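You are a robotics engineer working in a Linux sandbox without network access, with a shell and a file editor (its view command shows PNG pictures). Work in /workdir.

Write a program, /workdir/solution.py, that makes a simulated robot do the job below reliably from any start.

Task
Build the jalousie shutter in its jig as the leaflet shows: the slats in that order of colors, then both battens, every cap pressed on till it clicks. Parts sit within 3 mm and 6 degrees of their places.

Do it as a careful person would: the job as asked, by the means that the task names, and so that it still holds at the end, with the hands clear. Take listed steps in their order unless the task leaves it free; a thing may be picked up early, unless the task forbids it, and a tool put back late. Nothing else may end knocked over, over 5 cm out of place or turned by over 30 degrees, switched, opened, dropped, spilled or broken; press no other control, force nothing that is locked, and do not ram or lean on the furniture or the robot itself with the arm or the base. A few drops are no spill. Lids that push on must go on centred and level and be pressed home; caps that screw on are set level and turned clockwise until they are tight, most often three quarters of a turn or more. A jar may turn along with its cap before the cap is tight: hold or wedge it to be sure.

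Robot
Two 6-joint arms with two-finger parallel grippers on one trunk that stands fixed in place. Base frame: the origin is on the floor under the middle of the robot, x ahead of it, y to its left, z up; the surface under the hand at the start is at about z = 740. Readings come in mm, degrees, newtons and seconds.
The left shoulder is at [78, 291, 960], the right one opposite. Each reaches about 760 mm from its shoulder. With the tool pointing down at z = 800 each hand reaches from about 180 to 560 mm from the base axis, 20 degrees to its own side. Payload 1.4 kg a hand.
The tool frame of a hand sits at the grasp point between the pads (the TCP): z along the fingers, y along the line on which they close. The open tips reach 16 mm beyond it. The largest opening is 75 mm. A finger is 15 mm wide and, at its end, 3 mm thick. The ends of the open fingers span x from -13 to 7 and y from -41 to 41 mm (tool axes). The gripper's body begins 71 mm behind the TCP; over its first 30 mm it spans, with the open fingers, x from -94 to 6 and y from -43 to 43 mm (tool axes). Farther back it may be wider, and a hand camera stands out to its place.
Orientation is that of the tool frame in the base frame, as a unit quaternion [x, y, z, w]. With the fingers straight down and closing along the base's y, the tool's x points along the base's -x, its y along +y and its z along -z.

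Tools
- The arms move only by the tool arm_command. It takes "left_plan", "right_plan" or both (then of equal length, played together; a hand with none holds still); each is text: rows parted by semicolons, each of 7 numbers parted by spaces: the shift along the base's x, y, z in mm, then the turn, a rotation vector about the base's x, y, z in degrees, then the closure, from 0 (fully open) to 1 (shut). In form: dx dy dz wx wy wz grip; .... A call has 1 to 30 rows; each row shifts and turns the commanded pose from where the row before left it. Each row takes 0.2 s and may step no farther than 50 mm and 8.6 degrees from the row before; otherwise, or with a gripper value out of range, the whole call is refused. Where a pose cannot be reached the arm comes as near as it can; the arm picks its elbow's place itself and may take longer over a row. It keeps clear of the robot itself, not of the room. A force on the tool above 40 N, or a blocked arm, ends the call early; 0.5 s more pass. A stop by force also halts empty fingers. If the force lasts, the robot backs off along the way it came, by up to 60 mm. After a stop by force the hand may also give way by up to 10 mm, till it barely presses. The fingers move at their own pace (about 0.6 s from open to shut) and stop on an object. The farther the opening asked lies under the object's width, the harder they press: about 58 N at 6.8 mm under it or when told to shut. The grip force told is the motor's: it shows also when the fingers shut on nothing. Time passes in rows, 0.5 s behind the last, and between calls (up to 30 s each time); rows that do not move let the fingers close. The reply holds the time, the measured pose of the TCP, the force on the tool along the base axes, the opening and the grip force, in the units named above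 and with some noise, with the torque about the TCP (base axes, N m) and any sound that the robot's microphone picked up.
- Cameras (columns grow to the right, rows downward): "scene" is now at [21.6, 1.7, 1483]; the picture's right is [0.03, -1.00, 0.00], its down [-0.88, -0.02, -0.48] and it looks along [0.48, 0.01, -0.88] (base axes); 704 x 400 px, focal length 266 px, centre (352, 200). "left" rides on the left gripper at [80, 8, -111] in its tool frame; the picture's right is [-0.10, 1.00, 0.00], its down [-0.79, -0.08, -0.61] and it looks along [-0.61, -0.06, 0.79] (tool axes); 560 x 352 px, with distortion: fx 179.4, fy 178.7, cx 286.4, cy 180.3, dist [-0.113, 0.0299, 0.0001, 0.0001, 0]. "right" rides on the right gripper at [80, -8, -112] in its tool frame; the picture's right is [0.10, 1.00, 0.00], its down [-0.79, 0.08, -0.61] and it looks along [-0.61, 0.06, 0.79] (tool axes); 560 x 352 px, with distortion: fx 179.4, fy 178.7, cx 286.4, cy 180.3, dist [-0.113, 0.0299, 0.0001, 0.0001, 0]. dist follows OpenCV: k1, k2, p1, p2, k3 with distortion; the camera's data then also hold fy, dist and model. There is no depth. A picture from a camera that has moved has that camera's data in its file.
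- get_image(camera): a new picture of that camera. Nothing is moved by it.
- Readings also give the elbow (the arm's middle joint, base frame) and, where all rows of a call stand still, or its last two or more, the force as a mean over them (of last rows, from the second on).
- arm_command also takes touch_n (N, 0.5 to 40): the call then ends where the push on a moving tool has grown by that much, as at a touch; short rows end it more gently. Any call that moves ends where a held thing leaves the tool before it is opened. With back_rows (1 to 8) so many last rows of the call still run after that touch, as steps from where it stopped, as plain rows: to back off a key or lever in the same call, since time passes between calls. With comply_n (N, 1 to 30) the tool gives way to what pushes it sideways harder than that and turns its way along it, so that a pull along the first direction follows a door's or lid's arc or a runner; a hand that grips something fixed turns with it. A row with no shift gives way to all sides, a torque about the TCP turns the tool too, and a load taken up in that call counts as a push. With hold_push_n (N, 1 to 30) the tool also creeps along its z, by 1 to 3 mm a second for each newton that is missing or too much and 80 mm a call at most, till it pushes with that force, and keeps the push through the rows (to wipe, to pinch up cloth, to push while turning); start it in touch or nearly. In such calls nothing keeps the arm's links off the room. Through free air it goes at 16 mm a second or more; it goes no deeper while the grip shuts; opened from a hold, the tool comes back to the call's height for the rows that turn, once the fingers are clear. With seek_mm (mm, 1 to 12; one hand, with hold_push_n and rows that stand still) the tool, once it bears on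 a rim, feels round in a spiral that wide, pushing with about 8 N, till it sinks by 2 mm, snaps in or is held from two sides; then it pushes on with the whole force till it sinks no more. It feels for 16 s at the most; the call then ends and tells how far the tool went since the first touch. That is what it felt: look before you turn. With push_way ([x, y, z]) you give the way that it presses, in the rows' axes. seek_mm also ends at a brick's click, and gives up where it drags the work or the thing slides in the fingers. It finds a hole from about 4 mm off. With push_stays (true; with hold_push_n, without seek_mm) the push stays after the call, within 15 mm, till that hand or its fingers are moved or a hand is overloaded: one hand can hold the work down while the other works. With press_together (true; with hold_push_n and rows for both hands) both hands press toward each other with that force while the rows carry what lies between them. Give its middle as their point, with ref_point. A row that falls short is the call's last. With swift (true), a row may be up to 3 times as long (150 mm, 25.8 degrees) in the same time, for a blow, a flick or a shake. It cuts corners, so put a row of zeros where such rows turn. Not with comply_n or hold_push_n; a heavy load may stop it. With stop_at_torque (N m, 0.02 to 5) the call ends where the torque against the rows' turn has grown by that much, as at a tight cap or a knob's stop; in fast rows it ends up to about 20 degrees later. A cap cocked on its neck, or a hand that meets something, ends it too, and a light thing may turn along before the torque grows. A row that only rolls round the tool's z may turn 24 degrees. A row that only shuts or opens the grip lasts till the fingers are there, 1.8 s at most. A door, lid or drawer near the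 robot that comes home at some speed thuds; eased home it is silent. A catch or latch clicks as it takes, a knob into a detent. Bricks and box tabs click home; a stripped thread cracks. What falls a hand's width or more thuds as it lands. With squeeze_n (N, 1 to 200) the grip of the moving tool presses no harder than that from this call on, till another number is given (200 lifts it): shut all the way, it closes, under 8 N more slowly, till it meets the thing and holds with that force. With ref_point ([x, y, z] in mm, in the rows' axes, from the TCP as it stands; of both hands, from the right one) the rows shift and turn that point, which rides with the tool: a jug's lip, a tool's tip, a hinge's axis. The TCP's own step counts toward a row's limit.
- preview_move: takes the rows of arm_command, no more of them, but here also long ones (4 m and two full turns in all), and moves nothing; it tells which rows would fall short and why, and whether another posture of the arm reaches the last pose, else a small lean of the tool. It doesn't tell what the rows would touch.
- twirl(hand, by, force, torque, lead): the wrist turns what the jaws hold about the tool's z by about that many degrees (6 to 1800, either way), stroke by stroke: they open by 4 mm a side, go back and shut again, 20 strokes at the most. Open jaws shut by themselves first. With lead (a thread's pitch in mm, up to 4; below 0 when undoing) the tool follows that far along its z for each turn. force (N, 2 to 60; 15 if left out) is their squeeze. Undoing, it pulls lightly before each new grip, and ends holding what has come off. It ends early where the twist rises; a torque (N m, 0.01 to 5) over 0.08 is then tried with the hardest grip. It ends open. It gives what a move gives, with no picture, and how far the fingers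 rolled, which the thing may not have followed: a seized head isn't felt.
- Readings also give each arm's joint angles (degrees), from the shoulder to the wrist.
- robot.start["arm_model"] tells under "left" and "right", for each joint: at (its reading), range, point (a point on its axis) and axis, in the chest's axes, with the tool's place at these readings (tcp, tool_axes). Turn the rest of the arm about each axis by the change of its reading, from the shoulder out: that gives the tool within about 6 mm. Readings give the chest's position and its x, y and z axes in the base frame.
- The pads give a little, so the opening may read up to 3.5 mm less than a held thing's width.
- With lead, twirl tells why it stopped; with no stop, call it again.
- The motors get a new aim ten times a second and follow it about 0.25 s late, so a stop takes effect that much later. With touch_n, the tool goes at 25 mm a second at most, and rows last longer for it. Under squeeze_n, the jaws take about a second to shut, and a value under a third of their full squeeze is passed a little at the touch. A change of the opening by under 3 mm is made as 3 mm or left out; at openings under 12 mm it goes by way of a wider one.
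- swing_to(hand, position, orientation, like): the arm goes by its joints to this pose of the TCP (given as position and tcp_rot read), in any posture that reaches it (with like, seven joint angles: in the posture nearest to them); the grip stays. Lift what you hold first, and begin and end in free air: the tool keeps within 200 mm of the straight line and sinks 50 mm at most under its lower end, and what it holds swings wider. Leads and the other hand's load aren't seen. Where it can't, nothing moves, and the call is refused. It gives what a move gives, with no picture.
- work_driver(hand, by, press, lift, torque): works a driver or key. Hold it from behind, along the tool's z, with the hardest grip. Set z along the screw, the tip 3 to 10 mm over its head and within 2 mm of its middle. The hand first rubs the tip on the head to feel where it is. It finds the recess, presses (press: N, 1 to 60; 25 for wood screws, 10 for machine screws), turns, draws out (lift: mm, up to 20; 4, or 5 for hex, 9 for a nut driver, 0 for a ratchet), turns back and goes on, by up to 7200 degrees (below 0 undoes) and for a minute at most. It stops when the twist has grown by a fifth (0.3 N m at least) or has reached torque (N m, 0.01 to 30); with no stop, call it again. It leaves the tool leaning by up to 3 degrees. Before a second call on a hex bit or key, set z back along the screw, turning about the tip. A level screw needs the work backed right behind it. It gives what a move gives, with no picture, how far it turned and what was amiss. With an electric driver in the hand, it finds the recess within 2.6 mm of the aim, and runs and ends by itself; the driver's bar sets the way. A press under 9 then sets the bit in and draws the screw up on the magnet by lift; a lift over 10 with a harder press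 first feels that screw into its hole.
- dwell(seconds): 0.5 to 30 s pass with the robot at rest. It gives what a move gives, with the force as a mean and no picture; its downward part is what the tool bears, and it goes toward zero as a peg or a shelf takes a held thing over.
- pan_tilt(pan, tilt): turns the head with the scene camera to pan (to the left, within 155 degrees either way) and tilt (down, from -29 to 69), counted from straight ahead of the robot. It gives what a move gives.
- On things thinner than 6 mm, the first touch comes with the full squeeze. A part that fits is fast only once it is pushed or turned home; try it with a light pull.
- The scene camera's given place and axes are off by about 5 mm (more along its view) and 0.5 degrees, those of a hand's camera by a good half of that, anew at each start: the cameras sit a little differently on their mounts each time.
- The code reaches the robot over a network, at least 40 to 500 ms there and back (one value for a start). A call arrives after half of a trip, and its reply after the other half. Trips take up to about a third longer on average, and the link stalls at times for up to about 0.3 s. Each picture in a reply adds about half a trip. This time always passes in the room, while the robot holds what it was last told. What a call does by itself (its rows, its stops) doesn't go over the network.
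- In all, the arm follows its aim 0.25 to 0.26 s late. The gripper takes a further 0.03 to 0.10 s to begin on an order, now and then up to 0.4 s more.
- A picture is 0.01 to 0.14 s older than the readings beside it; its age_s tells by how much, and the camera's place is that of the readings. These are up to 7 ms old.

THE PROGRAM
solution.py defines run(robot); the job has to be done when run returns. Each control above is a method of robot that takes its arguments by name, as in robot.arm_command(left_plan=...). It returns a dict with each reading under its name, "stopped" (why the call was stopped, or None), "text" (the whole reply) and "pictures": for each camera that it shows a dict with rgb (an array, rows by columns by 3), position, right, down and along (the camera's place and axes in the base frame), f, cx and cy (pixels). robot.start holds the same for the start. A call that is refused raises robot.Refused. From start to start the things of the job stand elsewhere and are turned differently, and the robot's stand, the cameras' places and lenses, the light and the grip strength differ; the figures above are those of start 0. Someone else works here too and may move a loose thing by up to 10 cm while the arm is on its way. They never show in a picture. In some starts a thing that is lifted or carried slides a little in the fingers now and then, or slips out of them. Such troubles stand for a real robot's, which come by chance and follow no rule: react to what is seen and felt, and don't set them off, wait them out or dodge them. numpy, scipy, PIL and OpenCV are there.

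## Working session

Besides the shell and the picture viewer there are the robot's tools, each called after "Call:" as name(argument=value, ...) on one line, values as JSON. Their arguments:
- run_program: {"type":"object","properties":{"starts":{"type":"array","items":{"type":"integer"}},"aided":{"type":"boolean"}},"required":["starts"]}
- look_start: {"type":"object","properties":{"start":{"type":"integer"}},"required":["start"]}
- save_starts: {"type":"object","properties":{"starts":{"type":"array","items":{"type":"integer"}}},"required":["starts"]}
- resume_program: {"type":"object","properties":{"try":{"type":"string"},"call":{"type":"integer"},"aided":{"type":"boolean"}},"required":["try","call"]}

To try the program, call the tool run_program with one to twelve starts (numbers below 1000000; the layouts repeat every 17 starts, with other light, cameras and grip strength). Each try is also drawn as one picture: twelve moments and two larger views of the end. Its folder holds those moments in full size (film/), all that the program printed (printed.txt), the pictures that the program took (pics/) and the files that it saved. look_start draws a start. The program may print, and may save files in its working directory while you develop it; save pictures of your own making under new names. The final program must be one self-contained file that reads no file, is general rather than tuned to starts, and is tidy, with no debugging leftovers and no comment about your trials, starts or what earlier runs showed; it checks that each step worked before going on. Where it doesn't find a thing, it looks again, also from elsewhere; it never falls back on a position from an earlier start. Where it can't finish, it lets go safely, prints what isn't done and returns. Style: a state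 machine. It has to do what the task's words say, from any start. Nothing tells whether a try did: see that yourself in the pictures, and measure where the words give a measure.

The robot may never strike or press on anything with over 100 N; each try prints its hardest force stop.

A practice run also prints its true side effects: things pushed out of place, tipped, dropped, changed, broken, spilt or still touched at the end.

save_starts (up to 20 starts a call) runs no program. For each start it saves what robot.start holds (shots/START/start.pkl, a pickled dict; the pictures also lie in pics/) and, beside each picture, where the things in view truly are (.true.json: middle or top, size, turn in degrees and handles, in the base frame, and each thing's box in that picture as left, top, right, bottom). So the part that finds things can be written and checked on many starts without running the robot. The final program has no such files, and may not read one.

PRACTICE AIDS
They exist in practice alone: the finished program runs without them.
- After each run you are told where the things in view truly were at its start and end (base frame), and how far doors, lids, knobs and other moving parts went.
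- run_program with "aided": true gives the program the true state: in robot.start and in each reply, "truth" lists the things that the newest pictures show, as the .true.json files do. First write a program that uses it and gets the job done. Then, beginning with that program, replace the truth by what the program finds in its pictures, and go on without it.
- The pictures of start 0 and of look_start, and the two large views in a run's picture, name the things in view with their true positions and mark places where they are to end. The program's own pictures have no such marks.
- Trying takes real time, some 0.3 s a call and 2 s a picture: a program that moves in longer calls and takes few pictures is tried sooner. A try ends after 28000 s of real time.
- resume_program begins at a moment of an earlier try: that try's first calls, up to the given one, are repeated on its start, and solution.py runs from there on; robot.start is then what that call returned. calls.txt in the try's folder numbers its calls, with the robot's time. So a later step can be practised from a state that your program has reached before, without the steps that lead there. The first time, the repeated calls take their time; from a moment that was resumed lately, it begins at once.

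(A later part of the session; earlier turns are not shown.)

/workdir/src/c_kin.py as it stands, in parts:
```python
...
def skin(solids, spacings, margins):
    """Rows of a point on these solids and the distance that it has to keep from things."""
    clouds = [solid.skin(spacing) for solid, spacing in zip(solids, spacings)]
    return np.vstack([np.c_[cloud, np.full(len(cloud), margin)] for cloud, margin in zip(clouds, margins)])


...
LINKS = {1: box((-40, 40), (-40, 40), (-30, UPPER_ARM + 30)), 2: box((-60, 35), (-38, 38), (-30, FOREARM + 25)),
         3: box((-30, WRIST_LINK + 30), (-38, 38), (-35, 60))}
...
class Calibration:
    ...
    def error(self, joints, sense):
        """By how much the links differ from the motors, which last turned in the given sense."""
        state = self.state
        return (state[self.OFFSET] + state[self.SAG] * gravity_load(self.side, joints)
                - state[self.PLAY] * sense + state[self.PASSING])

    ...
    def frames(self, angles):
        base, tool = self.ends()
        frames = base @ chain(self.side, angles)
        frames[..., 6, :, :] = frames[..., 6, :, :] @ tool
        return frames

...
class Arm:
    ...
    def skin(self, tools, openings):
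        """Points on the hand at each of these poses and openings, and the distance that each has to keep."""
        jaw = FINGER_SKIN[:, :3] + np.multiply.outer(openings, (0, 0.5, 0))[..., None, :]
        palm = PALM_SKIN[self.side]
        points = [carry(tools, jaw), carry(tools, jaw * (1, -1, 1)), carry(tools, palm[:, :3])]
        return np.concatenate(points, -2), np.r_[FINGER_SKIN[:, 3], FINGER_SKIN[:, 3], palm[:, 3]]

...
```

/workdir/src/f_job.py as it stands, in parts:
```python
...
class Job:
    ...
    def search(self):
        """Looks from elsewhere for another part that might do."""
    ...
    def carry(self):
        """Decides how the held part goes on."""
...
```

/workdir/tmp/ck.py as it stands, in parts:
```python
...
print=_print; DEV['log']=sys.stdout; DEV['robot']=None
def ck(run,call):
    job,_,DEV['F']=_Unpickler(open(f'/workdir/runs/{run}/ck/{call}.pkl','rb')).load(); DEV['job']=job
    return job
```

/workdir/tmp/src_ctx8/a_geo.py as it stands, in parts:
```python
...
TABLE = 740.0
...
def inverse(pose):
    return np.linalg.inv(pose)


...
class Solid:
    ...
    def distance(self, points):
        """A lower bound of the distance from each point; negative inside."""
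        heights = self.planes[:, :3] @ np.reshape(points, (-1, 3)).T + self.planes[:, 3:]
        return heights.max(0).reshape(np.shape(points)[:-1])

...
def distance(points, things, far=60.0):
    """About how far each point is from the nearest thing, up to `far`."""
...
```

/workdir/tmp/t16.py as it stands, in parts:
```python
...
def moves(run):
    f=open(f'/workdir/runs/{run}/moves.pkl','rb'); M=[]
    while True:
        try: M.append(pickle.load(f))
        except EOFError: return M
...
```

```bash
cd /workdir; sed -n 150,469p src/e_plan.py
```

```text
    """Chooses grips, hand-overs, viewpoints and routes that the arms can reach and that touch nothing.

    With some `whim` it strays from its best choice, so that a step that failed is tried in another way.
    """

    def __init__(self, arms, bench, chance, whim=0.0):
        self.arms, self.bench, self.chance, self.whim, self.spots = arms, bench, chance, whim, {}

    def other(self, arm):
        return self.arms[arm is self.arms[0]]

    def uniform(self, low, high, count):
        return self.chance.uniform(low, high, (count,) + np.shape(low))

    def room(self, arm, tools, openings, things):
        """How much room the hand has to spare at each pose. The fingertips may go right down to the table."""
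        points, margins = arm.skin(tools, openings)
        height = points[..., Z] - TABLE
        height = np.where((margins == 0) & (height > 0.3), np.inf, height - 0.3)
        return np.minimum(off_trunk(points) - 15, (np.minimum(distance(points, things, 40.0), height) - margins).min(-1))

    def whole_room(self, arm, angles, opening, things, laden=True):
        """The same for the whole arm with what it carries."""
        frames = arm.calibration.frames(angles)
        points, margins = arm.skin(frames[:, 6], opening)
        if laden and arm.part:
            load = carry(frames[:, 6] @ inverse(arm.grip), PART_SKIN[type(arm.part)])
            points, margins = np.concatenate([points, load], 1), np.r_[margins, np.zeros(load.shape[1])]
        trunk = off_trunk(points)
        points = np.concatenate([points] + [carry(frames[:, joint], LINK_SKIN[joint][:, :3]) for joint in LINKS], 1)
        margins = np.concatenate([margins] + [LINK_SKIN[joint][:, 3] for joint in LINKS])
        return np.minimum(trunk, (np.minimum(distance(points, things), points[..., Z] - TABLE) - margins).min(-1))

    def obstacles(self, arm):
        other = self.other(arm)
        return self.bench.things() + other.body() + ([other.part] if other.part else [])

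    def rate(self, arm, tools, openings, way, stretch, things):
        """The cost of working at each of these poses of the tool, coming along a way and drawing back."""
        stations = shift(*np.outer(-way, (0, 0.4 * stretch, stretch)))[:, None] @ tools.reshape(-1, 4, 4)
        stations = np.concatenate([stations, stations[:1] @ shift(z=-WITHDRAWAL)])
        costs = strain(arm.calibration.solve(stations)[1].min(0), 2.5)
        costs += self.chance.exponential(self.whim, len(costs))
        openings = np.broadcast_to(openings, tools.shape[:-2]).ravel()
        for which in np.array_split(np.flatnonzero(np.isfinite(costs)), np.isfinite(costs).sum() // 300 + 1):
            costs[which] += strain(self.room(arm, stations[:, which], openings[which], things).min(0), 0.0, 4.0)
        return costs.reshape(tools.shape[:-2])

    def grips(self, arm, kind):
        """The grips in which the palm and the camera stay off the part."""
        grips, palm = GRIPS[kind], PALM_SKIN[arm.side]
        return grips[(kind.SOLID.distance(carry(grips.poses, palm[:, :3])) - palm[:, 3]).min(-1) > 4]

    def picking(self, arm, part, grips, things=None):
        """The cost of picking a part up, for each grip and symmetry."""
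        tools = part.pose @ SYMMETRIES[type(part)] @ grips.poses[:, None]
        return self.rate(arm, tools, grips.widths[:, None] + GAPE, UPRIGHT, STAND_OFF, things or self.bench.things(part))

    def placing(self, arm, berth, grips):
        """The cost of putting a part in its berth, for each grip, target and point of release."""
        tools = berth.targets @ grips.poses[:, None]
        return np.stack([self.rate(arm, berth.short_of(tools, release), grips.widths[:, None] + LET_GO, berth.way,
                                   berth.entry + 25 - release, self.bench.things()) + berth.costs + 0.07 * release
                         for release in berth.releases], -1)

    def meetings(self, kind):
        """Poses in free air in which a part might change hands."""
        poses = shift(*self.uniform((320, -120, 900), (480, 120, 1020), 3000).T)
        poses[:, :3, :3] = Rotation.from_quat(self.chance.normal(size=(3000, 4))).as_matrix()
        return self.in_free_air(kind, poses)

    def in_free_air(self, kind, poses):
        return poses[carry(poses, kind.SOLID.corners)[..., Z].min(-1) > TABLE + 125]

    def swapping(self, giver, gives, takes, meetings):
        """Yields, for each grip of the giver, the cost of handing over to each of the taker's at each meeting."""
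        taker = self.other(giver)
        giving, taking = (strain(arm.calibration.solve(meetings @ grips.poses[:, None])[1], 10)
                          for arm, grips in ((giver, gives), (taker, takes)))
        points, margins = taker.skin(takes.poses, takes.widths + GAPE)
        for pose, width, cost in zip(gives.poses, gives.widths, giving):
            room = (distance(points, giver.hand(pose, width + GAPE)) - margins).min(-1)
            yield np.where(room > 10, SWAP_COST + 15 / np.maximum(room, 1) + takes.costs, np.inf)[:, None] + cost + taking

    def takes(self, taker, berth, swaps):
        """The best grips for the hand that takes a part over, with what the rest of the way costs."""
        grips = self.grips(taker, berth.kind)
        grips = grips.shortlist(120, self.chance) if swaps else grips
        return self.onward(taker, berth, grips, swaps).shortlist(24, self.chance).under(SYMMETRIES[berth.kind])

    def free_spots(self, tilts=(0, -7, 7)):
        """Places on the table, before the frame, where a cap can be put down."""
        spots = self.bench.frame.pose @ shift(*grid((-265, -195), np.arange(-180, 181, 90), (CAP_HEIGHT / 2,)).T)
        return [Berth('the table', Cap, 'brass', spot, tilts=tilts)
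                for spot in spots[distance(spots[:, :3, 3], self.bench.things()) > 45]]

    def relays(self, berth):
        """Free spots from which a cap can go straight to its berth, and what that costs."""
        if berth not in self.spots:
            grips = [self.onward(arm, berth, self.grips(arm, Cap), 0).shortlist(8, self.chance) for arm in self.arms]
            costs = {spot: min((self.picking(arm, Cap(spot.home), some).min(1) + some.costs).min(initial=np.inf)
                               for arm, some in zip(self.arms, grips)) for spot in self.free_spots()}
            self.spots[berth] = [(spot, costs[spot] + RELAY_COST) for spot in sorted(costs, key=costs.get)
                                 if np.isfinite(costs[spot])]
        return self.spots[berth]

    def onward(self, arm, berth, grips, swaps):
        """Adds to these grips the cost of bringing a part to its berth, changing grips at most so often."""
        if not len(grips):
            return grips
        direct = grips.plus(self.placing(arm, berth, grips).min((1, 2)))
        if not swaps:
            return direct
        few = grips.shortlist(5 if berth.kind is Cap else 30, self.chance)
        if berth.kind is Cap:
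            costs = [self.placing(arm, spot, few).min((1, 2)) + cost for spot, cost in self.relays(berth)[:8]]
            return direct + few.plus(np.min(costs + [np.full(len(few), np.inf)], 0))
        takes = self.takes(self.other(arm), berth, swaps - 1)
        costs = [each.min(initial=np.inf) for each in self.swapping(arm, few, takes, self.meetings(berth.kind))]
        return direct + few.plus(np.array(costs))

    def first_grip(self, parts, berth):
        """The part to pick up for a berth, the arm and the grip; None if it cannot be done."""
        picks, options = [], []
        for part, arm in itertools.product(parts, self.arms):
            grips = self.grips(arm, berth.kind)
            picks.append((part, arm, grips.plus(self.picking(arm, part, grips).min(1))))
        for swaps, good_enough in enumerate((5.5, LAST_RESORT, np.inf)):
            for part, arm, grips in picks:
                grips = self.onward(arm, berth, grips, swaps)
                if len(grips):
                    options.append((grips.costs.min(), part, arm, grips[grips.costs.argmin()]))
            options.sort(key=lambda option: option[0])
            if options and options[0][0] < good_enough:
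                return options[0][1:]
        return None

    def errand(self, caps, limit=np.inf):
        """A free spot, and the cap, the arm and the grip to bring one of these there; None if that costs too much.

        A cap that has fallen over is put down as nearly upright as the hand can turn it.
        """
        options = []
        for cap, arm in itertools.product(caps, self.arms):
            grips = self.grips(arm, Cap) if cap.stands() else ALL_ROUND
            grips = grips.plus(self.picking(arm, cap, grips).min(1) - grips.costs)
            spots = self.free_spots() if cap.stands() else self.free_spots((0, -15, 15, -30, 30, -90, 90))
            for spot in spots if len(grips) and grips.costs.min() < limit else []:
                costs = grips.costs + self.placing(arm, spot, grips).min((1, 2))
                options.append((costs.min(), spot, cap, arm, grips[costs.argmin()]))
        best = min(options, key=lambda option: option[0], default=(np.inf,))
        return best[1:] if np.isfinite(best[0]) else None

    def fetching(self, cap):
        """The cost of picking a cap up when the frame has its battens and caps on."""
        things = self.bench.fixtures() + [Thing([box((-98, 98), (-152, 152), (0, 56)), box((-91, 91), (-118, 118), (0, 70))],
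                                                self.bench.frame.pose)]
        return min(self.picking(arm, cap, self.grips(arm, Cap)[::-2], things).min() for arm in self.arms)

    def raking(self, arm, cap, batten, grips, least_room):
        """Ways to draw a cap nearer with a batten's side: the cost, the grip, the batten's last pose and the stroke."""
        toward, things = cap.place() - shoulder(arm.side), self.bench.things(batten, cap)
        turned, afterward = grips.under(HALF_TURNS), {}
        for side, angle, dip, reach in grid((1, -1), np.arange(16, 57, 4), (3, 7, 12, 18, 24), RAKED_TO):
            touching = (shift(*cap.place()) @ turn(Z, side * angle + np.degrees(np.arctan2(toward[Y], toward[X])))
                        @ shift(26 - 0.55 * dip, -side * (BATTEN_HALF[Y] + CAP_RADIUS), BATTEN_HALF[Z] - CAP_HEIGHT / 2 - 1)
                        @ turn(Y, dip) @ shift(-BATTEN_HALF[X]))
            way, length = side * touching[:3, Y], max(norm(toward[:2]) - reach, 20) / np.sin(np.radians(angle))
            poses = shift(*np.outer(way, np.linspace(-RUN_UP, length, 8))) @ touching
            room = min(distance(carry(poses, PART_SKIN[Batten]), things).min(),
                       distance(cap.place() + np.outer(np.linspace(0, length, 5), way), things).min() - 20)
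            if room < least_room:
                continue
            costs = self.rate(arm, poses[[0, -1], None] @ turned.poses, turned.widths, UPRIGHT, STAND_OFF, things).max(0)
            costs += turned.costs
            best = costs.argmin()
            if np.isfinite(costs[best]) and (side, angle, reach) not in afterward:
                afterward[side, angle, reach] = self.fetching(Cap(shift(*length * way) @ cap.pose))
            if np.isfinite(costs[best]) and afterward[side, angle, reach] < LAST_RESORT:
                yield (costs[best] + 20 / room + dip / 8 + length / 100 + 3 * afterward[side, angle, reach],
                       grips[best // len(HALF_TURNS)], poses[-1] @ HALF_TURNS[best % len(HALF_TURNS)],
                       (RUN_UP + length) * way)

    def rake_grip(self, battens, caps):
        """The batten, the arm and the grip with which these caps are best drawn nearer; None if none will do."""
        options = []
        for batten, arm in itertools.product(battens, self.arms):
            grips = self.grips(arm, Batten)
            grips = grips.plus(self.picking(arm, batten, grips).min(1))
            options += [(cost, batten, arm, grip) for cap in caps if len(grips)
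                        for cost, grip, _, _ in self.raking(arm, cap, batten, grips, 7)]
        return min(options, key=lambda option: option[0])[1:] if options else None

    def poking(self, part, point, way, stretch):
        """The arm and the pose of its shut hand that best push on a point of a part."""
        tools, things = shift(*point) @ POSTURES.poses, self.bench.things()
        costs = np.array([self.rate(arm, shift(*-2 * way) @ tools, 0.0, way, stretch, things) for arm in self.arms])
        palms = np.array([distance(arm.skin(tools, 0.0)[0][:, -len(PALM_SKIN[1]):], [part]).min(1) for arm in self.arms])
        costs = np.where(palms > 5, costs + POSTURES.costs + 2 * norm(tools[:, :3, Z] - way), np.inf)
        if not np.isfinite(costs.min()):
            raise Trouble('no hand gets at the part to push it')
        which, pose = np.unravel_index(costs.argmin(), costs.shape)
        return self.arms[which], tools[pose]

    def resting(self, arm):
        """A pose of the tool at which what it holds lies low over a free place of the table; a cap stands upright."""
        places = shift(*grid((330, 420), np.arange(-400, 401, 100), (0,)).T)
        tools = (places[:, None] @ POSTURES.poses).reshape(-1, 4, 4)
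        skin = carry(inverse(arm.grip), PART_SKIN[type(arm.part)])
        tools = shift(z=TABLE - np.minimum(carry(tools, skin)[..., Z].min(-1), -1.0)) @ tools
        points, things = carry(tools, skin), self.bench.things()
        costs = self.rate(arm, tools, arm.width + LET_GO, UPRIGHT, STAND_OFF, things) + points[..., Z].mean(-1) / 3
        costs += 15 * norm((tools @ inverse(arm.grip))[:, :3, Z] + UPRIGHT) * isinstance(arm.part, Cap)
        costs[distance(points, things).min(-1) < (35 if isinstance(arm.part, Cap) else 15)] = np.inf
        if not np.isfinite(costs.min()):
            raise Trouble('there is no place to put the part down')
        return tools[costs.argmin()]

    def hand_over(self, giver, berth, swaps):
        """The cost, the taker's grip and the part's pose for the best hand-over; None if there is none."""
        takes, meetings, best = self.takes(self.other(giver), berth, swaps - 1), self.meetings(berth.kind), None
        for _ in range(3):
            costs = next(self.swapping(giver, Grips(giver.grip, giver.width, 0.0), takes, meetings))
            costs += 0.004 * norm(giver.calibration.solve(meetings @ giver.grip)[0] - giver.aim)
            ranked = list(zip(*np.unravel_index(np.argsort(costs, None)[:min(np.isfinite(costs).sum(), 60)], costs.shape)))
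            best = next(((costs[take, meeting], takes[take], meetings[meeting]) for take, meeting in ranked
                         if self.can_meet(giver, takes[take], meetings[meeting], 9)), best)
            if ranked:
                near = meetings[[meeting for _, meeting in ranked[:12]]].repeat(100, 0)
                meetings = self.in_free_air(berth.kind, moved(near, self.chance.normal(0, (25,) * 3 + (10,) * 3, (len(near), 6))))
        return best

    def can_meet(self, giver, take, pose, spare):
        """Tells whether each hand can come and go while the other holds the part at this pose."""
        taker, backs = self.other(giver), shift(z=-np.linspace(0, STAND_OFF + 15, 4))
        (giving, slack), (taking, more) = (arm.calibration.solve(pose @ grip @ backs)
                                           for arm, grip in ((giver, giver.grip), (taker, take.poses[0])))
        things, gape = self.bench.things(), max(take.widths[0], giver.width) + GAPE
        return (min(slack.min(), more.min()) > spare
                and self.whole_room(giver, giving, gape, things + taker.body(taking[0], gape), False).min() > spare
                and self.whole_room(taker, taking, gape, things + giver.body(giving[0], gape)).min() > spare)

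    def viewpoints(self, arm, spot, distances, room, things, count):
        """Angles at which the arm has room and its camera sees a spot beyond the fingertips."""
        toward = spot - shoulder(arm.side)
        heading, tilt, lean, aside, ahead, far = self.uniform((-110, -40, 0, -35, 3, distances[0]),
                                                              (110, 40, 80, 35, 26, distances[1]), 8000).T
        seen = shift(*arm.calibration.mount[:3, 3]) @ turn(X, aside) @ turn(Y, -ahead) @ shift(z=far)
        tools = (shift(*spot) @ turn(Z, heading + np.degrees(np.arctan2(toward[Y], toward[X]))) @ turn(X, tilt)
                 @ turn(Y, -lean) @ DOWN @ shift(*-seen[:, :3, 3].T))
        angles, slack = arm.calibration.solve(tools)
        angles, found = angles[slack > 8], np.zeros((0, 6))
        for some in np.array_split(angles, len(angles) // 300 + 1):
            if len(found) < count:
                found = np.vstack([found, some[self.whole_room(arm, some, FULL_OPENING, things) > room]])
        return found[:count]

    def insight(self, arm, angles, opening, part, others):
        """What a picture from these angles would tell about a part's pose relative to the frame."""
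        body, things = arm.body(angles, opening), self.bench.things(part) + [part]
        view = View(arm.lens, body[2].pose @ arm.calibration.mount, body[:3] + others)
        marks = np.vstack([Edges(view, mark, things).slopes(view) for mark in self.bench.landmarks()])
        edges = Edges(view, part, things)
        both = np.c_[edges.slopes(part), edges.slopes(view), np.ones(len(edges.points))] / edges.tolerances[:, None]
        information = both.T @ both
        information[6:, 6:] += block_diag(marks.T @ marks + inverse(spread(view, (2, 2, 2, 0.3, 0.3, 0.3))), FRINGE ** -2)
        return information[:6, :6] - information[:6, 6:] @ np.linalg.solve(information[6:, 6:], information[6:, :6])

    def lookouts(self, arm, part, in_view, in_the_way, known=0.0):
        """Angles from which an arm's camera adds most to what is known of a part's pose, the best first."""
        things = self.bench.things() + [part] + in_the_way
        candidates = self.viewpoints(arm, part.place(), (150, 400), 20, things, 60)
        if self.whole_room(arm, arm.aim[None], FULL_OPENING, things)[0] > 20:
            candidates = np.vstack([candidates, arm.aim])
        known = known + inverse(spread(part, (2,) * 6))
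        sizes = np.r_[1, 1, 1, [np.radians(0.7 * part.SOLID.extent[X])] * 3] ** 2
        costs = [np.sqrt(np.diag(inverse(known + self.insight(arm, angles, FULL_OPENING, part, in_view))) @ sizes)
                 * (1 + 0.0006 * norm(angles - arm.aim)) for angles in candidates]
        return np.vstack([candidates[np.argsort(costs)], PARKED])

    def watching(self, worker, poses):
        """Lookouts for the idle arm while the other takes its part through these poses; the first one counts."""
        stations, part = worker.calibration.solve(poses @ worker.grip)[0], copy.copy(worker.part)
        part.pose, bodies = poses[0], [worker.body(angles) for angles in stations]
        known = self.insight(worker, stations[0], worker.width, part, [])
        return self.lookouts(self.other(worker), part, bodies[0], sum(bodies, [worker.part]), known)

    def route(self, arm, goal, wanted):
        """Waypoints by which the arm gets to these angles without touching anything; None if there are none."""
        things, opening = self.obstacles(arm), max(arm.opening, arm.width)
        ends = np.array([arm.aim, goal])
        lifts = shift(*self.uniform((-90, -60, 30), (10, 60, 170), 20).T)
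        lifted = arm.calibration.solve(lifts[:, None] @ arm.calibration.frames(ends)[:, 6])[0].reshape(-1, 6)
        between = ends[0] + self.uniform((0,), (1,), 50) * (goal - ends[0]) + self.chance.normal(0, 22, (50, 6))
        nodes = np.vstack([ends, PARKED, lifted, between])
        angles, slack = arm.calibration.solve(arm.calibration.frames(nodes)[:, 6])
        rooms = self.whole_room(arm, nodes, opening, things)
        usable = (np.arange(len(nodes)) < 2) | ((slack > 5) & (rooms > wanted + 5) & (norm(angles - nodes) < 1))
        if rooms[1] < 0:
            return None
        nodes, rooms = nodes[usable], rooms[usable]
        lengths = norm((nodes[:, None] - nodes) * (1, 1, 0.8, 0.5, 0.4, 0.3)) + 3
        proven = np.zeros(lengths.shape, bool)
        for _ in range(150):
            total, before = dijkstra(lengths, indices=1, return_predecessors=True)
            if not np.isfinite(total[0]):
                return None
            path = [0]
            while path[-1] != 1:
                path.append(before[path[-1]])
            for a, b in zip(path, path[1:]):
                if not proven[a, b]:
                    room = self.whole_room(arm, np.array(arm.steps(nodes[a], nodes[b], 12)), opening, things).min()
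                    if room < min(wanted, min(rooms[a], rooms[b]) - 1, max(0.7 * min(rooms[a], rooms[b]), 0)):
                        lengths[a, b] = lengths[b, a] = np.inf
                        break
                    proven[a, b] = proven[b, a] = True
            else:
                return nodes[path[1:]]
        return None
```

```bash
cd /workdir; cat tmp/ck.py; for r in 021_start15 021_start16 027_start105 027_start107; do echo $r; grep -B6 -m1 leant runs/$r/dev.txt | grep -v picture| sed 's/  */ /g' | cut -c1-150; grep "STATE" runs/$r/dev.txt | awk -v n=$(grep -m1 leant runs/$r/dev.txt | sed 's/\[\([0-9]*\).*/\1/') '{c=substr($1,2)+0; if(c<n) l=$0} END{print l}'; done; ls runs/027_start107 runs/027_start107/pics | head -30
```

```text
import sys,os
os.environ.setdefault('OMP_NUM_THREADS','1')
from common import *
def load_all(run=None):
    src=''.join(open(f).read() for f in sorted(glob.glob('/workdir/src/[a-h]_*.py')))
    return src+"\nRESUME=STOP=PATCH=None\n"+open('/workdir/src/z_dev.py').read()
exec(load_all())
print=_print; DEV['log']=sys.stdout; DEV['robot']=None
def ck(run,call):
    job,_,DEV['F']=_Unpickler(open(f'/workdir/runs/{run}/ck/{call}.pkl','rb')).load(); DEV['job']=job
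    return job
021_start15
[361 939s/1492s] call arm_command left 7 F [-12.5, -2.0, 7.6] w 7.9 
[362 941s/1495s] call arm_command left 7 F [-4.5, -0.7, 3.8] w 7.9 
[363 944s/1498s] call arm_command left 7 F [-11.9, -1.6, 7.0] w 7.9 
[364 946s/1501s] call arm_command left 7 F [-12.0, -1.7, 7.6] w 7.9 
[364 946s/1501s] settled left [ 0.34 -0.31 0.39 0.1 -0.23 -0.31] q [ -5. 90. 49. -50. 27. 90.]
[364 946s/1501s] STATE insert the far batten left
[365 948s/1505s] call arm_command left 10 F [-8.7, -0.4, 11.4] w 7.9 ['the left forearm leant on something, up to 14 N']
[364 946s/1501s] STATE insert the far batten left
021_start16
[307 820s/1267s] f188 Batten n=150 share=0.90 merit=0.61 [(103, 116), (45, 50)] moved [ 3.64 0.03 0.57 -0.26 1.37 1.08] sd [1.95 1.45 0.13 0.05 0.66 0
[307 820s/1269s] f189 Batten n=148 share=0.91 merit=0.61 [(100, 115), (45, 48)] moved [ 7.7 0.51 0.54 -0.16 2.01 0.63] sd [2.71 5.03 0.18 0.06 0.83 0.
[307 820s/1273s] f190 Batten n=142 share=0.93 merit=0.63 [(99, 111), (42, 42)] moved [ 8.59 19.97 0.26 -0.18 1.61 0.85] sd [2.38 1.1 0.16 0.06 0.77 0.
[307 820s/1273s] locate True [86.3 0.2 65.8] truth err [ 3.3 -0.8 -0.2] in berth axes [ 0.22 -3.84 14.31 1.65 1.13 1.12]
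[308 830s/1291s] call arm_command left 13 F [-13.2, -2.1, 9.4] w 8.0 ['the left forearm leant on something, up to 4 N']
[304 818s/1257s] STATE insert the far batten left
027_start105
[275 693s/962s] f165 Batten n=108 share=0.74 merit=0.54 [(77, 110), (30, 35)] moved [ 1.57 1.11 0.07 -0.02 -0.23 0.19] sd [0.62 0.66 0.17 0.14 0.76 0.
[275 693s/964s] f166 Batten n=109 share=0.76 merit=0.55 [(77, 110), (32, 34)] moved [ 2.11 1.54 -0. 0.04 -0.04 0.15] sd [0.69 0.72 0.17 0.14 0.95 0.32
[275 693s/967s] f167 Batten n=108 share=0.75 merit=0.54 [(76, 110), (32, 34)] moved [ 2.13 1.56 -0. 0.04 -0.01 0.14] sd [0.7 0.73 0.17 0.15 0.99 0.33]
[275 693s/967s] locate True [84.7 1.1 63.3] truth err [ 2.7 1.1 -0.7] in berth axes [ 1.13 -2.17 11.76 -1.35 -0.47 0.29]
[276 699s/973s] call arm_command left 3 F [8.7, 2.3, -7.3] w 8.1 ['the left forearm leant on something, up to 4 N']
[272 686s/953s] STATE insert the far batten left
027_start107
[369 1009s/1403s] call arm_command left 7 F [-9.4, -1.7, 5.8] w 7.9 
[370 1011s/1406s] call arm_command left 7 F [-10.0, -1.3, 6.1] w 7.9 
[371 1013s/1409s] call arm_command left 7 F [0.6, -0.1, 0.7] w 7.9 
[372 1015s/1411s] call arm_command left 7 F [-9.4, -1.4, 6.9] w 7.9 
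[372 1015s/1411s] settled left [ 0.09 -0.04 -0.34 0.01 0.15 0.07] q [ -5. 84. 63. -57. 34. 94.]
[372 1015s/1411s] STATE insert the far batten left
[373 1018s/1416s] call arm_command left 10 F [-8.9, -2.0, 11.9] w 7.9 ['the left forearm leant on something, up to 11 N']
[372 1015s/1411s] STATE insert the far batten left
runs/027_start107:
calls.txt
ck
dev.txt
film
film.png
moves.pkl
ov
pics
printed.txt
solution.py

runs/027_start107/pics:
000_left.json
000_left.png
000_right.json
000_right.png
000_scene.json
000_scene.png
008_scene.json
008_scene.png
012_left.json
012_left.png
014_left.json
014_left.png
017_left.json
017_left.png
019_left.json
019_left.png
022_left.json
```

```bash
cd /workdir/tmp; cat > t62.py <<'EOF'
from ck import *
import re
# link clearances at the end of each move, with 'leant' flags
for run in sys.argv[1:]:
    leant={int(l[1:].split()[0]):re.search(r'up to (\d+)',l)[1] for l in open(f'/workdir/runs/{run}/dev.txt') if 'leant' in l}
    cks=sorted(int(f[:-4]) for f in os.listdir(f'/workdir/runs/{run}/ck'))
    f=open(f'/workdir/runs/{run}/moves.pkl','rb'); M=[]
    try:
        while True: M.append(pickle.load(f))
    except EOFError: pass
    last=None
    for m in M:
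        if m['state'] in ('find_bench','calibrate'): continue
        c=max(k for k in cks if k<m['call'])
        if c!=last: job=ck(run,c); last=c
        arm=[a for a in job.crew.arms if a.name==m['name']][0]
        q=m['joints']+arm.calibration.error(m['joints'],m['sense']); fr=arm.calibration.frames(q)
        things=job.crew.bench.things(job.part)
        out=[]
        for j,s in LINKS.items():
            loc=s.skin(10); P=carry(fr[j],loc); d=np.array([t.distance(P) if hasattr(t,'distance') else distance(P,[t]) for t in things]+[P[:,2]-TABLE])
            t,i=np.unravel_index(d.argmin(),d.shape)
            out.append((d.min(),j,type(things[t]).__name__ if t<len(things) else 'table',loc[i].round(),carry(inverse(job.crew.bench.frame.pose),P[i][None])[0].round()))
        o=min(out,key=lambda o:o[0])
        if o[0]<12 or m['call'] in leant: print(run,m['call'],m['state'],m['name'],'%.0f'%o[0],*o[1:],'| others',[int(x[0]) for x in out],'LEANT '+leant[m['call']] if m['call'] in leant else '')
EOF
OMP_NUM_THREADS=1 python3 t62.py 027_start107 027_start105 021_start15 021_start16 2>&1 | cut -c1-150 | awk 'NR%1==0' | grep -v "align" | head -70
```

```text
027_start107 373 insert left 1 2 Holder [ 35.  14. 277.] [-70. 315.  23.] | others [60, 0, 8] LEANT 11
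027_start107 374 recover left 27 2 Holder [ 35.  38. 277.] [-80. 337.  49.] | others [60, 26, 34] LEANT 11
027_start107 399 insert left 2 2 Holder [ 35.  14. 277.] [-70. 314.  24.] | others [60, 1, 9] LEANT 5
027_start107 402 insert left 1 2 Holder [ 35.  14. 277.] [-63. 316.  23.] | others [60, 0, 7] LEANT 12
027_start107 403 insert left 1 2 Holder [ 35.  14. 277.] [-80. 312.  24.] | others [60, 1, 7] LEANT 7
027_start107 404 insert left 1 2 Holder [ 35.  14. 277.] [-71. 314.  23.] | others [60, 1, 7] LEANT 11
027_start107 407 recover left 30 2 Holder [ 35.  38. 277.] [-74. 338.  52.] | others [60, 29, 35] LEANT 9
027_start107 421 insert left 1 2 Holder [ 35.  14. 277.] [-74. 313.  23.] | others [60, 0, 7] LEANT 14
027_start107 422 recover left 30 2 Holder [ 35.  38. 277.] [-76. 338.  53.] | others [60, 30, 35] LEANT 13
027_start107 451 insert right 9 2 Batten [ 35.   5. 277.] [ -47. -312.   19.] | others [60, 9, 17] 
027_start107 454 insert right 7 2 Batten [ 35.   5. 277.] [ -59. -310.   16.] | others [60, 7, 14] 
027_start107 455 insert right 6 2 Batten [ 35.   5. 277.] [ -42. -314.   16.] | others [60, 6, 13] 
027_start107 456 insert right 6 2 Batten [ 35.   5. 277.] [ -51. -312.   15.] | others [60, 5, 13] 
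027_start107 459 insert right 11 2 Batten [ 35.   5. 277.] [ -44. -313.   20.] | others [60, 10, 18] 
027_start107 460 insert right 11 2 Batten [ 35.  14. 277.] [ -44. -303.   21.] | others [60, 11, 19] 
027_start107 461 insert right 11 2 Batten [ 35.  25. 277.] [ -63. -314.   19.] | others [60, 11, 16] 
027_start105 273 insert left 1 2 Holder [ 35.  14. 277.] [-104.  286.   23.] | others [60, 0, 7] 
027_start105 276 insert left 2 2 Holder [ 35.  14. 277.] [-106.  286.   24.] | others [60, 1, 8] LEANT 4
027_start105 277 insert left 1 2 Holder [ 35.  14. 277.] [-107.  285.   23.] | others [60, 1, 7] 
027_start105 278 insert left 3 2 Holder [ 35.  38. 277.] [-138.  321.   26.] | others [60, 3, 8] LEANT 5
021_start15 365 insert left -0 2 Holder [ 35.  14. 277.] [-43. 321.  22.] | others [60, 0, 7] LEANT 14
021_start15 366 recover left 25 2 Holder [ 35.  38. 277.] [-52. 345.  47.] | others [60, 24, 32] LEANT 14
021_start15 380 insert left 0 2 Holder [ 35.  -6. 277.] [-43. 299.  22.] | others [60, 0, 8] LEANT 15
021_start15 381 recover left 26 2 Holder [ 35.  38. 277.] [-47. 344.  48.] | others [60, 25, 33] LEANT 13
021_start15 401 insert left -0 2 Holder [ 35. -38. 277.] [-36. 268.  22.] | others [60, 0, 6] LEANT 13
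021_start15 402 recover left 26 2 Holder [ 35.  38. 277.] [-50. 344.  48.] | others [60, 25, 33] LEANT 12
021_start15 429 insert right 7 2 Batten [ 35.  38. 277.] [ -70. -272.   16.] | others [60, 6, 14] 
021_start16 305 insert left 2 3 Holder [-30. -38. -35.] [-95. 262.  25.] | others [60, 2, 2] 
021_start16 308 insert left 0 3 Holder [-30.  26. -35.] [-89. 329.  22.] | others [60, 6, 0] LEANT 4
021_start16 309 insert left -0 2 Holder [ 35.  34. 272.] [-87. 335.  21.] | others [60, 0, 1] 
021_start16 310 insert left -1 3 Holder [-30. -38. -35.] [-93. 262.  22.] | others [60, 4, 0] 
021_start16 313 insert left 3 3 Holder [-30. -38. -35.] [-95. 263.  25.] | others [60, 3, 3] 
021_start16 314 insert left 3 2 Holder [ 35.  38. 272.] [-82. 341.  24.] | others [60, 3, 4] 
021_start16 315 insert left 0 2 Holder [ 35. -38. 277.] [-90. 282.  22.] | others [60, 0, 6] 
```

```bash
cd /workdir; cat tmp/t13.py; cat src/a_geo.py
```

```text
import os
from common import *
exec(load_src('a_geo','b_see','c_kin','d_survey','e_plan'))
class R: pass
def setup(s):
    L=survey_log(s); l=[l for l in L if l['name']=='get_image']; p=l[0]['r']['pictures']['scene']; v=View(Lens(p),camera_pose(p),[],p['rgb'])
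    rob=R(); rob.start=dict(l[0]['state'],pictures={x['kw']['camera']:x['r']['pictures'][x['kw']['camera']] for x in l})
    link=Link(rob); arms=[Arm(link,'left'),Arm(link,'right')]
    b=Bench(v); b.take_stock(v)
    order=[SLAT_COLOURS[k] for k in b.read_order(v).argmax(1)]
    d=shift(*np.r_[np.round((b.frame.place()[:2]-(545,30))/50)*50+(545,30)-b.frame.place()[:2],0])
    for t in b.things(): t.pose=d@t.pose
    for a in arms: a.aim=a.joints=PARKED
    return b,arms,Planner(arms,b,np.random.default_rng(1)),order
def desc(g):
    P=g.poses[0]; pad=carry(P,PAD[None])[0]
    if g.widths[0]==9: return 'FACE'
    return 'x%.0f l%.0f r%.0f'%(pad[0],np.degrees(np.arcsin(P[0,2])),np.degrees(np.arcsin(P[2,1])))
if __name__=='__main__':
  for s in map(int,sys.argv[1:]):
    b,arms,pl,order=setup(s); line='== %d %s %s'%(s,b.frame.place()[:2],''.join(type(p).__name__[0] for p in b.loose)); T=time.time()
    todo=berths(b.frame,order)
    for berth in todo:
        parts=[p for p in b.loose if p.colour==berth.colour][:4]; pl.spots={}; txt=''
        if berth.kind is Slat and 'S' not in os.environ: parts[0].pose=berth.home; b.loose.remove(parts[0]); b.fitted.append(parts[0]); continue
        aw=[c for c in b.loose if berth.kind is Batten and isinstance(c,Cap) and pl.fetching(c)>3.5]
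        for cap in aw[:]:
            c=min(pl.picking(a,cap,pl.grips(a,Cap)).min() for a in arms)
            if c<12: txt+='FETCH(%.1f %s) '%(c,cap.place()[:2].round()); cap.pose=b.frame.pose@shift(-200,-90,7); aw.remove(cap)
        o=aw and pl.rake_grip(parts,aw)
        if aw: txt+='aw%s '%[c.place()[:2].round().tolist() for c in aw]
        if o:
            for cap in aw:
                c,_,tool,stroke=min(pl.raking(o[1],cap,o[0],o[2],1),key=lambda x:x[0],default=(np.inf,)*4)
                if np.isfinite(c): cap.pose=shift(*stroke-16*unit(stroke))@cap.pose; txt+='RAKE(%.1f %s f%.1f -> r%.0f) '%(c,stroke[:2].round(),pl.fetching(cap),norm((cap.place()-shoulder(1))[:2]))
        o=o or pl.first_grip(parts,berth); part=o[0] if o else parts[0]
        if o is None: line+='\n   '+berth.name+' IMPOSSIBLE %s'%[p.place().round() for p in parts]; part.pose=berth.home; b.loose.remove(part); b.fitted.append(part); continue
        arm,g=o[1:]; b.loose.remove(part); arm.part,arm.grip,arm.width=part,g.poses[0],g.widths[0]; txt+=f'{arm.name[0].upper()} {desc(g)}'
        for hop in range(3):
            pc=pl.placing(arm,berth,Grips(arm.grip,arm.width,0.))[0]
            h=None if berth.kind is Cap or pc.min()<5 else (pl.hand_over(arm,berth,1) or (None if np.isfinite(pc.min()) else pl.hand_over(arm,berth,2)))
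            if h is None or pc.min()<h[0]+1: txt+=' p%.1f@%s'%(pc.min(),berth.releases[pc.min(0).argmin()]); break
            arm.part=None; arm=pl.other(arm); arm.part,arm.grip,arm.width=part,h[1].poses[0],h[1].widths[0]; txt+=f' ->{arm.name[0].upper()} {desc(h[1])}'
        arm.part=None; part.pose=berth.home; b.fitted.append(part)
        line+=('\n   ' if berth.name in('slat 1',) else ' | ')+'%.0f '%g.costs[0]+txt
    print(line,'%.0fs'%(time.time()-T),flush=True)
"""Builds the jalousie shutter in its jig: six slats, two battens, four caps.

The shutter frame is the reference for everything. Cameras and parts are located by fitting
the edges of solid models to the pictures, and each arm is calibrated against the frame as
it works. Lengths are in mm, angles in degrees, and poses are 4 x 4 matrices in the base frame.
"""
import contextlib
import copy
import itertools
import re

import cv2
import numpy as np
from scipy.linalg import block_diag, eigvalsh
from scipy.sparse.csgraph import dijkstra
from scipy.spatial import ConvexHull
from scipy.spatial.transform import Rotation

X, Y, Z = 0, 1, 2
TABLE = 740.0


# ---------------------------------------------------------------- poses

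def shift(x=0.0, y=0.0, z=0.0):
    offset = np.stack(np.broadcast_arrays(x, y, z), -1)
    pose = np.tile(np.eye(4), offset.shape[:-1] + (1, 1))
    pose[..., :3, 3] = offset
    return pose


def turn(axis, degrees):
    angle = np.radians(degrees)
    i, j = (axis + 1) % 3, (axis + 2) % 3
    pose = np.tile(np.eye(4), np.shape(angle) + (1, 1))
    pose[..., i, i] = pose[..., j, j] = np.cos(angle)
    pose[..., j, i], pose[..., i, j] = np.sin(angle), -np.sin(angle)
    return pose


def inverse(pose):
    return np.linalg.inv(pose)


def carry(pose, points):
    return points @ np.swapaxes(pose[..., :3, :3], -1, -2) + pose[..., None, :3, 3]


def difference(start, end):
    """The shift and the rotation vector, along the base axes, from one pose to another."""
    rotation = Rotation.from_matrix(end[..., :3, :3] @ np.swapaxes(start[..., :3, :3], -1, -2))
    return np.concatenate([end[..., :3, 3] - start[..., :3, 3], rotation.as_rotvec(degrees=True)], -1)


def moved(pose, step):
    """A pose after a shift and a turn, both along the base axes."""
    step = np.asarray(step, float)
    result = pose.copy()
    result[..., :3, :3] = Rotation.from_rotvec(step[..., 3:], degrees=True).as_matrix() @ pose[..., :3, :3]
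    result[..., :3, 3] += step[..., :3]
    return result


def gap(start, end):
    """The distance and the angle between two poses."""
    step = difference(start, end)
    return norm(step[..., :3]), norm(step[..., 3:])


def norm(vectors):
    return np.linalg.norm(vectors, axis=-1)


def unit(vectors):
    return vectors / (norm(vectors)[..., None] + 1e-9)


def grid(*axes):
    return np.array(list(itertools.product(*axes)), float)


DOWN = turn(Y, 180.0)


# ---------------------------------------------------------------- solids

class Solid:
    """A convex body, given by its corners."""

    def __init__(self, corners):
        hull = ConvexHull(corners)
        self.corners = hull.points[hull.vertices]
        self.middle = (self.corners.min(0) + self.corners.max(0)) / 2
        self.extent = self.corners.max(0) - self.middle
        self.triangles = hull.points[hull.simplices]
        self.planes, face = np.unique(hull.equations.round(5) + 0.0, axis=0, return_inverse=True)
        edges = [(np.delete(hull.simplices[a], k), face[a], face[b])
                 for a, beside in enumerate(hull.neighbors) for k, b in enumerate(beside) if face[a] < face[b]]
        self.edges = hull.points[np.array([edge[0] for edge in edges])]
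        self.sides = np.array([edge[1:] for edge in edges])

    def distance(self, points):
        """A lower bound of the distance from each point; negative inside."""
        heights = self.planes[:, :3] @ np.reshape(points, (-1, 3)).T + self.planes[:, 3:]
        return heights.max(0).reshape(np.shape(points)[:-1])

    def hides(self, points, eye, grown):
        """Tells for each point whether the grown solid lies between it and the eye."""
        height = points @ self.planes[:, :3].T + self.planes[:, 3] - grown
        rise = (eye - points) @ self.planes[:, :3].T + 1e-9
        crossing = -height / rise
        enters = np.where(rise < 0, crossing, 3.0 / norm(eye - points)[:, None]).max(1)
        return enters < np.where(rise > 0, crossing, 1.0).min(1)

    def outline(self, eye, spacing, rounding):
        """Rows of point, tangent and inward direction along the silhouette, evenly spread as the eye sees them."""
        facing = self.planes[:, :3] @ eye + self.planes[:, 3] > 0
        on_rim, rows = facing[self.sides[:, 0]] != facing[self.sides[:, 1]], []
        for (a, b), faces in zip(self.edges[on_rim], self.planes[self.sides[on_rim], :3].sum(1)):
            outward = unit(np.cross(a - eye, b - a))
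            outward *= np.sign(outward @ faces)
            count = max(1, round(norm(b - a) / spacing), round(norm(unit(a - eye) - unit(b - eye)) / 0.03))
            odds = (np.arange(count) + 0.5) * norm(a - eye) / ((count - np.arange(count) - 0.5) * norm(b - eye))
            points = a + np.outer(odds / (1 + odds), b - a) + rounding * (outward - faces)
            rows += [(point, unit(b - a), -outward) for point in points]
        return np.reshape(rows, (-1, 3, 3))

    def skin(self, spacing):
        """Points spread over the surface."""
        points = [self.corners]
        for triangle in self.triangles:
            count = int(norm(triangle - np.roll(triangle, 1, 0)).max() / spacing * 2) + 1
            shares = np.array([(i, j, count - i - j) for i in range(count + 1) for j in range(count + 1 - i)])
            points.append(shares @ triangle / count)
        points = np.vstack(points)
        first = np.unique((points / spacing).round(), axis=0, return_index=True)[1]
        return points[np.union1d(first, np.arange(len(self.corners)))]


def along(a, b, spacing):
    count = max(1, int(norm(b - a) / spacing + 0.5))
    return a + (b - a) * (np.arange(count)[:, None] + 0.5) / count


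def box(xs, ys, zs):
    return Solid(grid(xs, ys, zs))


def lathe(profile, x=0.0, y=0.0, facets=16):
    angles = np.linspace(0, 2 * np.pi, facets, endpoint=False)
    return Solid([(x + r * np.cos(a), y + r * np.sin(a), z) for r, z in profile for a in angles])


class Thing:
    """A rigid thing in the room. One with a colour can be located by its edges."""
    spacing, rounding = 6.0, 0.0

    def __init__(self, solids, pose, colour=None):
        self.solids, self.pose, self.colour = solids, pose, colour

    def edges(self, eye):
        return np.concatenate([solid.outline(eye, self.spacing, self.rounding) for solid in self.solids])

    def place(self):
        return self.pose[:3, 3]


def distance(points, things, far=60.0):
    """About how far each point is from the nearest thing, up to `far`."""
    flat = np.reshape(points, (-1, 3))
    columns, result = np.ascontiguousarray(flat.T, np.float32), np.full(len(flat), far)
    low, high = columns.min(1, initial=np.inf), columns.max(1, initial=-np.inf)
    for thing in things:
        for solid in thing.solids:
            middle, reach = carry(thing.pose, solid.middle[None])[0], np.abs(thing.pose[:3, :3]) @ solid.extent + far
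            if (middle - reach < high).all() and (middle + reach > low).all():
                near = np.flatnonzero((np.abs(columns - middle[:, None].astype(np.float32)) < reach[:, None]).all(0))
                result[near] = np.minimum(result[near], solid.distance(carry(inverse(thing.pose), flat[near])))
    return result.reshape(np.shape(points)[:-1])


# ---------------------------------------------------------------- the kit

FRAME_HALF, FRAME_INSIDE, FRAME_TOP = (98.0, 152.0), (66.7, 122.0), 47.0
GROOVES, GROOVE_SLANT, GROOVE_WIDTH = -105.0 + 36.0 * np.arange(6), 35.0, 7.8
PINS, PIN_RADIUS, PIN_TOP = grid((82.5, -82.5), (-110.0, 110.0)), 2.8, 64.0
SLAT_HALF = np.array([75.0, 3.5, 23.0])
BATTEN_HALF = np.array([152.0, 15.5, 4.5])
CAP_RADIUS, CAP_HEIGHT = 8.0, 14.0
MOUTH = np.array([[0.0, 0.0, -CAP_HEIGHT / 2]])
SLAT_STANDS, HOLDER_PITCH = 31.0, 40.0
SLAT_COLOURS = ('red', 'yellow', 'blue')


class Frame(Thing):
    """The shutter frame, with its origin on the table, x across its rails and y toward its knob."""

    def __init__(self, pose):
        (xo, yo), (xi, yi), top = FRAME_HALF, FRAME_INSIDE, FRAME_TOP
        solids = [box((s * xi, s * xo), (-yo, yo), (0, top)) for s in (1, -1)]
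        solids += [box((-xo, xo), (s * yi, s * yo), (0, top)) for s in (1, -1)]
        solids.append(lathe([(10, top), (10, 65)], y=137.0, facets=8))
        super().__init__(solids, pose, 'white')
        up, slope = (0, 0, 1), np.tan(np.radians(GROOVE_SLANT))
        half = GROOVE_WIDTH / 2 / np.cos(np.radians(GROOVE_SLANT))
        lines = [((-xo, -148, top), (-xo, 148, top), (1, 0, 0), up), ((-xo, -115, 0), (-xo, 115, 0), up, (-1, 0, 0))]
        for s in (1, -1):
            lines += [((-94, s * yo, top), (94, s * yo, top), (0, -s, 0), up),
                      ((-63, s * yi, top), (63, s * yi, top), (0, s, 0), up),
                      ((-60, s * yi, 0), (60, s * yi, 0), up, (0, -s, 0)),
                      ((s * xi, -115, 0), (s * xi, 115, 0), up, (-s, 0, 0)),
                      ((s * xi, 90, top), (s * xi, 118, top), (s, 0, 0), up)]
            lines += [((s * xi, y + 11, top), (s * xi, y + 24, top), (s, 0, 0), up) for y in GROOVES[:-1]]
            lines += [((s * xi, y + w * half + slope * (top - 8), 8), (s * xi, y + w * half + slope * 10, top - 10),
                       (0, w, 0), (-s, 0, 0)) for y in GROOVES for w in (1, -1)]
        self.marks = np.array([(point, unit(b - a), bright, face) for a, b, bright, face in np.array(lines, float)
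                               for point in along(a, b, 6.0 if a[Z] + b[Z] else 18.0)])

    def edges(self, eye):
        facing = (unit(eye - self.marks[:, 0]) * self.marks[:, 3]).sum(1) > 0.12
        return self.marks[facing, :3]


class Jig(Thing):
    def __init__(self, pose):
        corners = [box((x * 72, x * 122), (y * 126, y * 176), (0, 12)) for x, y in grid((1, -1), (1, -1))]
        super().__init__(corners, pose)


class Pin(Thing):
    SOLID = lathe([(PIN_RADIUS, FRAME_TOP), (PIN_RADIUS, PIN_TOP - 0.6), (PIN_RADIUS - 0.6, PIN_TOP)], facets=10)
    spacing = 1.6

    def __init__(self, pose):
        super().__init__([self.SOLID], pose, 'bronze')

    def edges(self, eye):
        """From afar it is too thin to be measured."""
        return super().edges(eye) if norm(eye) < 380 else np.zeros((0, 3, 3))


class Slat(Thing):
    """Its x runs along its length, y through its thickness and z across its width."""
    SOLID, rounding = box(*zip(-SLAT_HALF, SLAT_HALF)), 1.0

    def __init__(self, pose, colour):
        super().__init__([self.SOLID], pose, colour)

    def stands(self):
        return abs(self.pose[Z, Z]) > 0.9


class Holder(Thing):
    """The piece of the holder that a slat stands in."""
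    SOLIDS = [box((-45, 45), (-HOLDER_PITCH / 2, HOLDER_PITCH / 2), (-SLAT_STANDS, 22 - SLAT_STANDS))]

    def __init__(self, slat_pose):
        super().__init__(self.SOLIDS, slat_pose)


class Batten(Thing):
    """Its x runs along its length, y across its width and z along its holes."""
    SOLID, rounding = box(*zip(-BATTEN_HALF, BATTEN_HALF)), 1.0

    def __init__(self, pose):
        super().__init__([self.SOLID], pose, 'green')


class Cap(Thing):
    """Its z runs from its mouth to its dome."""
    SOLID = lathe([(CAP_RADIUS, -7), (CAP_RADIUS, 3.6), (6.6, 5.2), (3.5, 6.5), (0.5, 7)])
    spacing = 2.0

    def __init__(self, pose):
        super().__init__([self.SOLID], pose, 'brass')

    def stands(self):
        return self.pose[Z, Z] > 0.9

    def edges(self, eye):
        """From nearby the dome's outline is lost in its glints."""
        rows = super().edges(eye)
        return rows[(rows[:, 0, Z] < 3.5) | (norm(eye) > 400)]


class Leaflet(Thing):
    """It stands on its lower edge; its y runs to the left and its z up the sheet."""
    LEAN, RAISED = 30.0, 13.0
    SOLIDS = [box((0, 4), (-210, 210), (0, 297))]

    def __init__(self, pose):
        super().__init__(self.SOLIDS, pose, 'white')
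```

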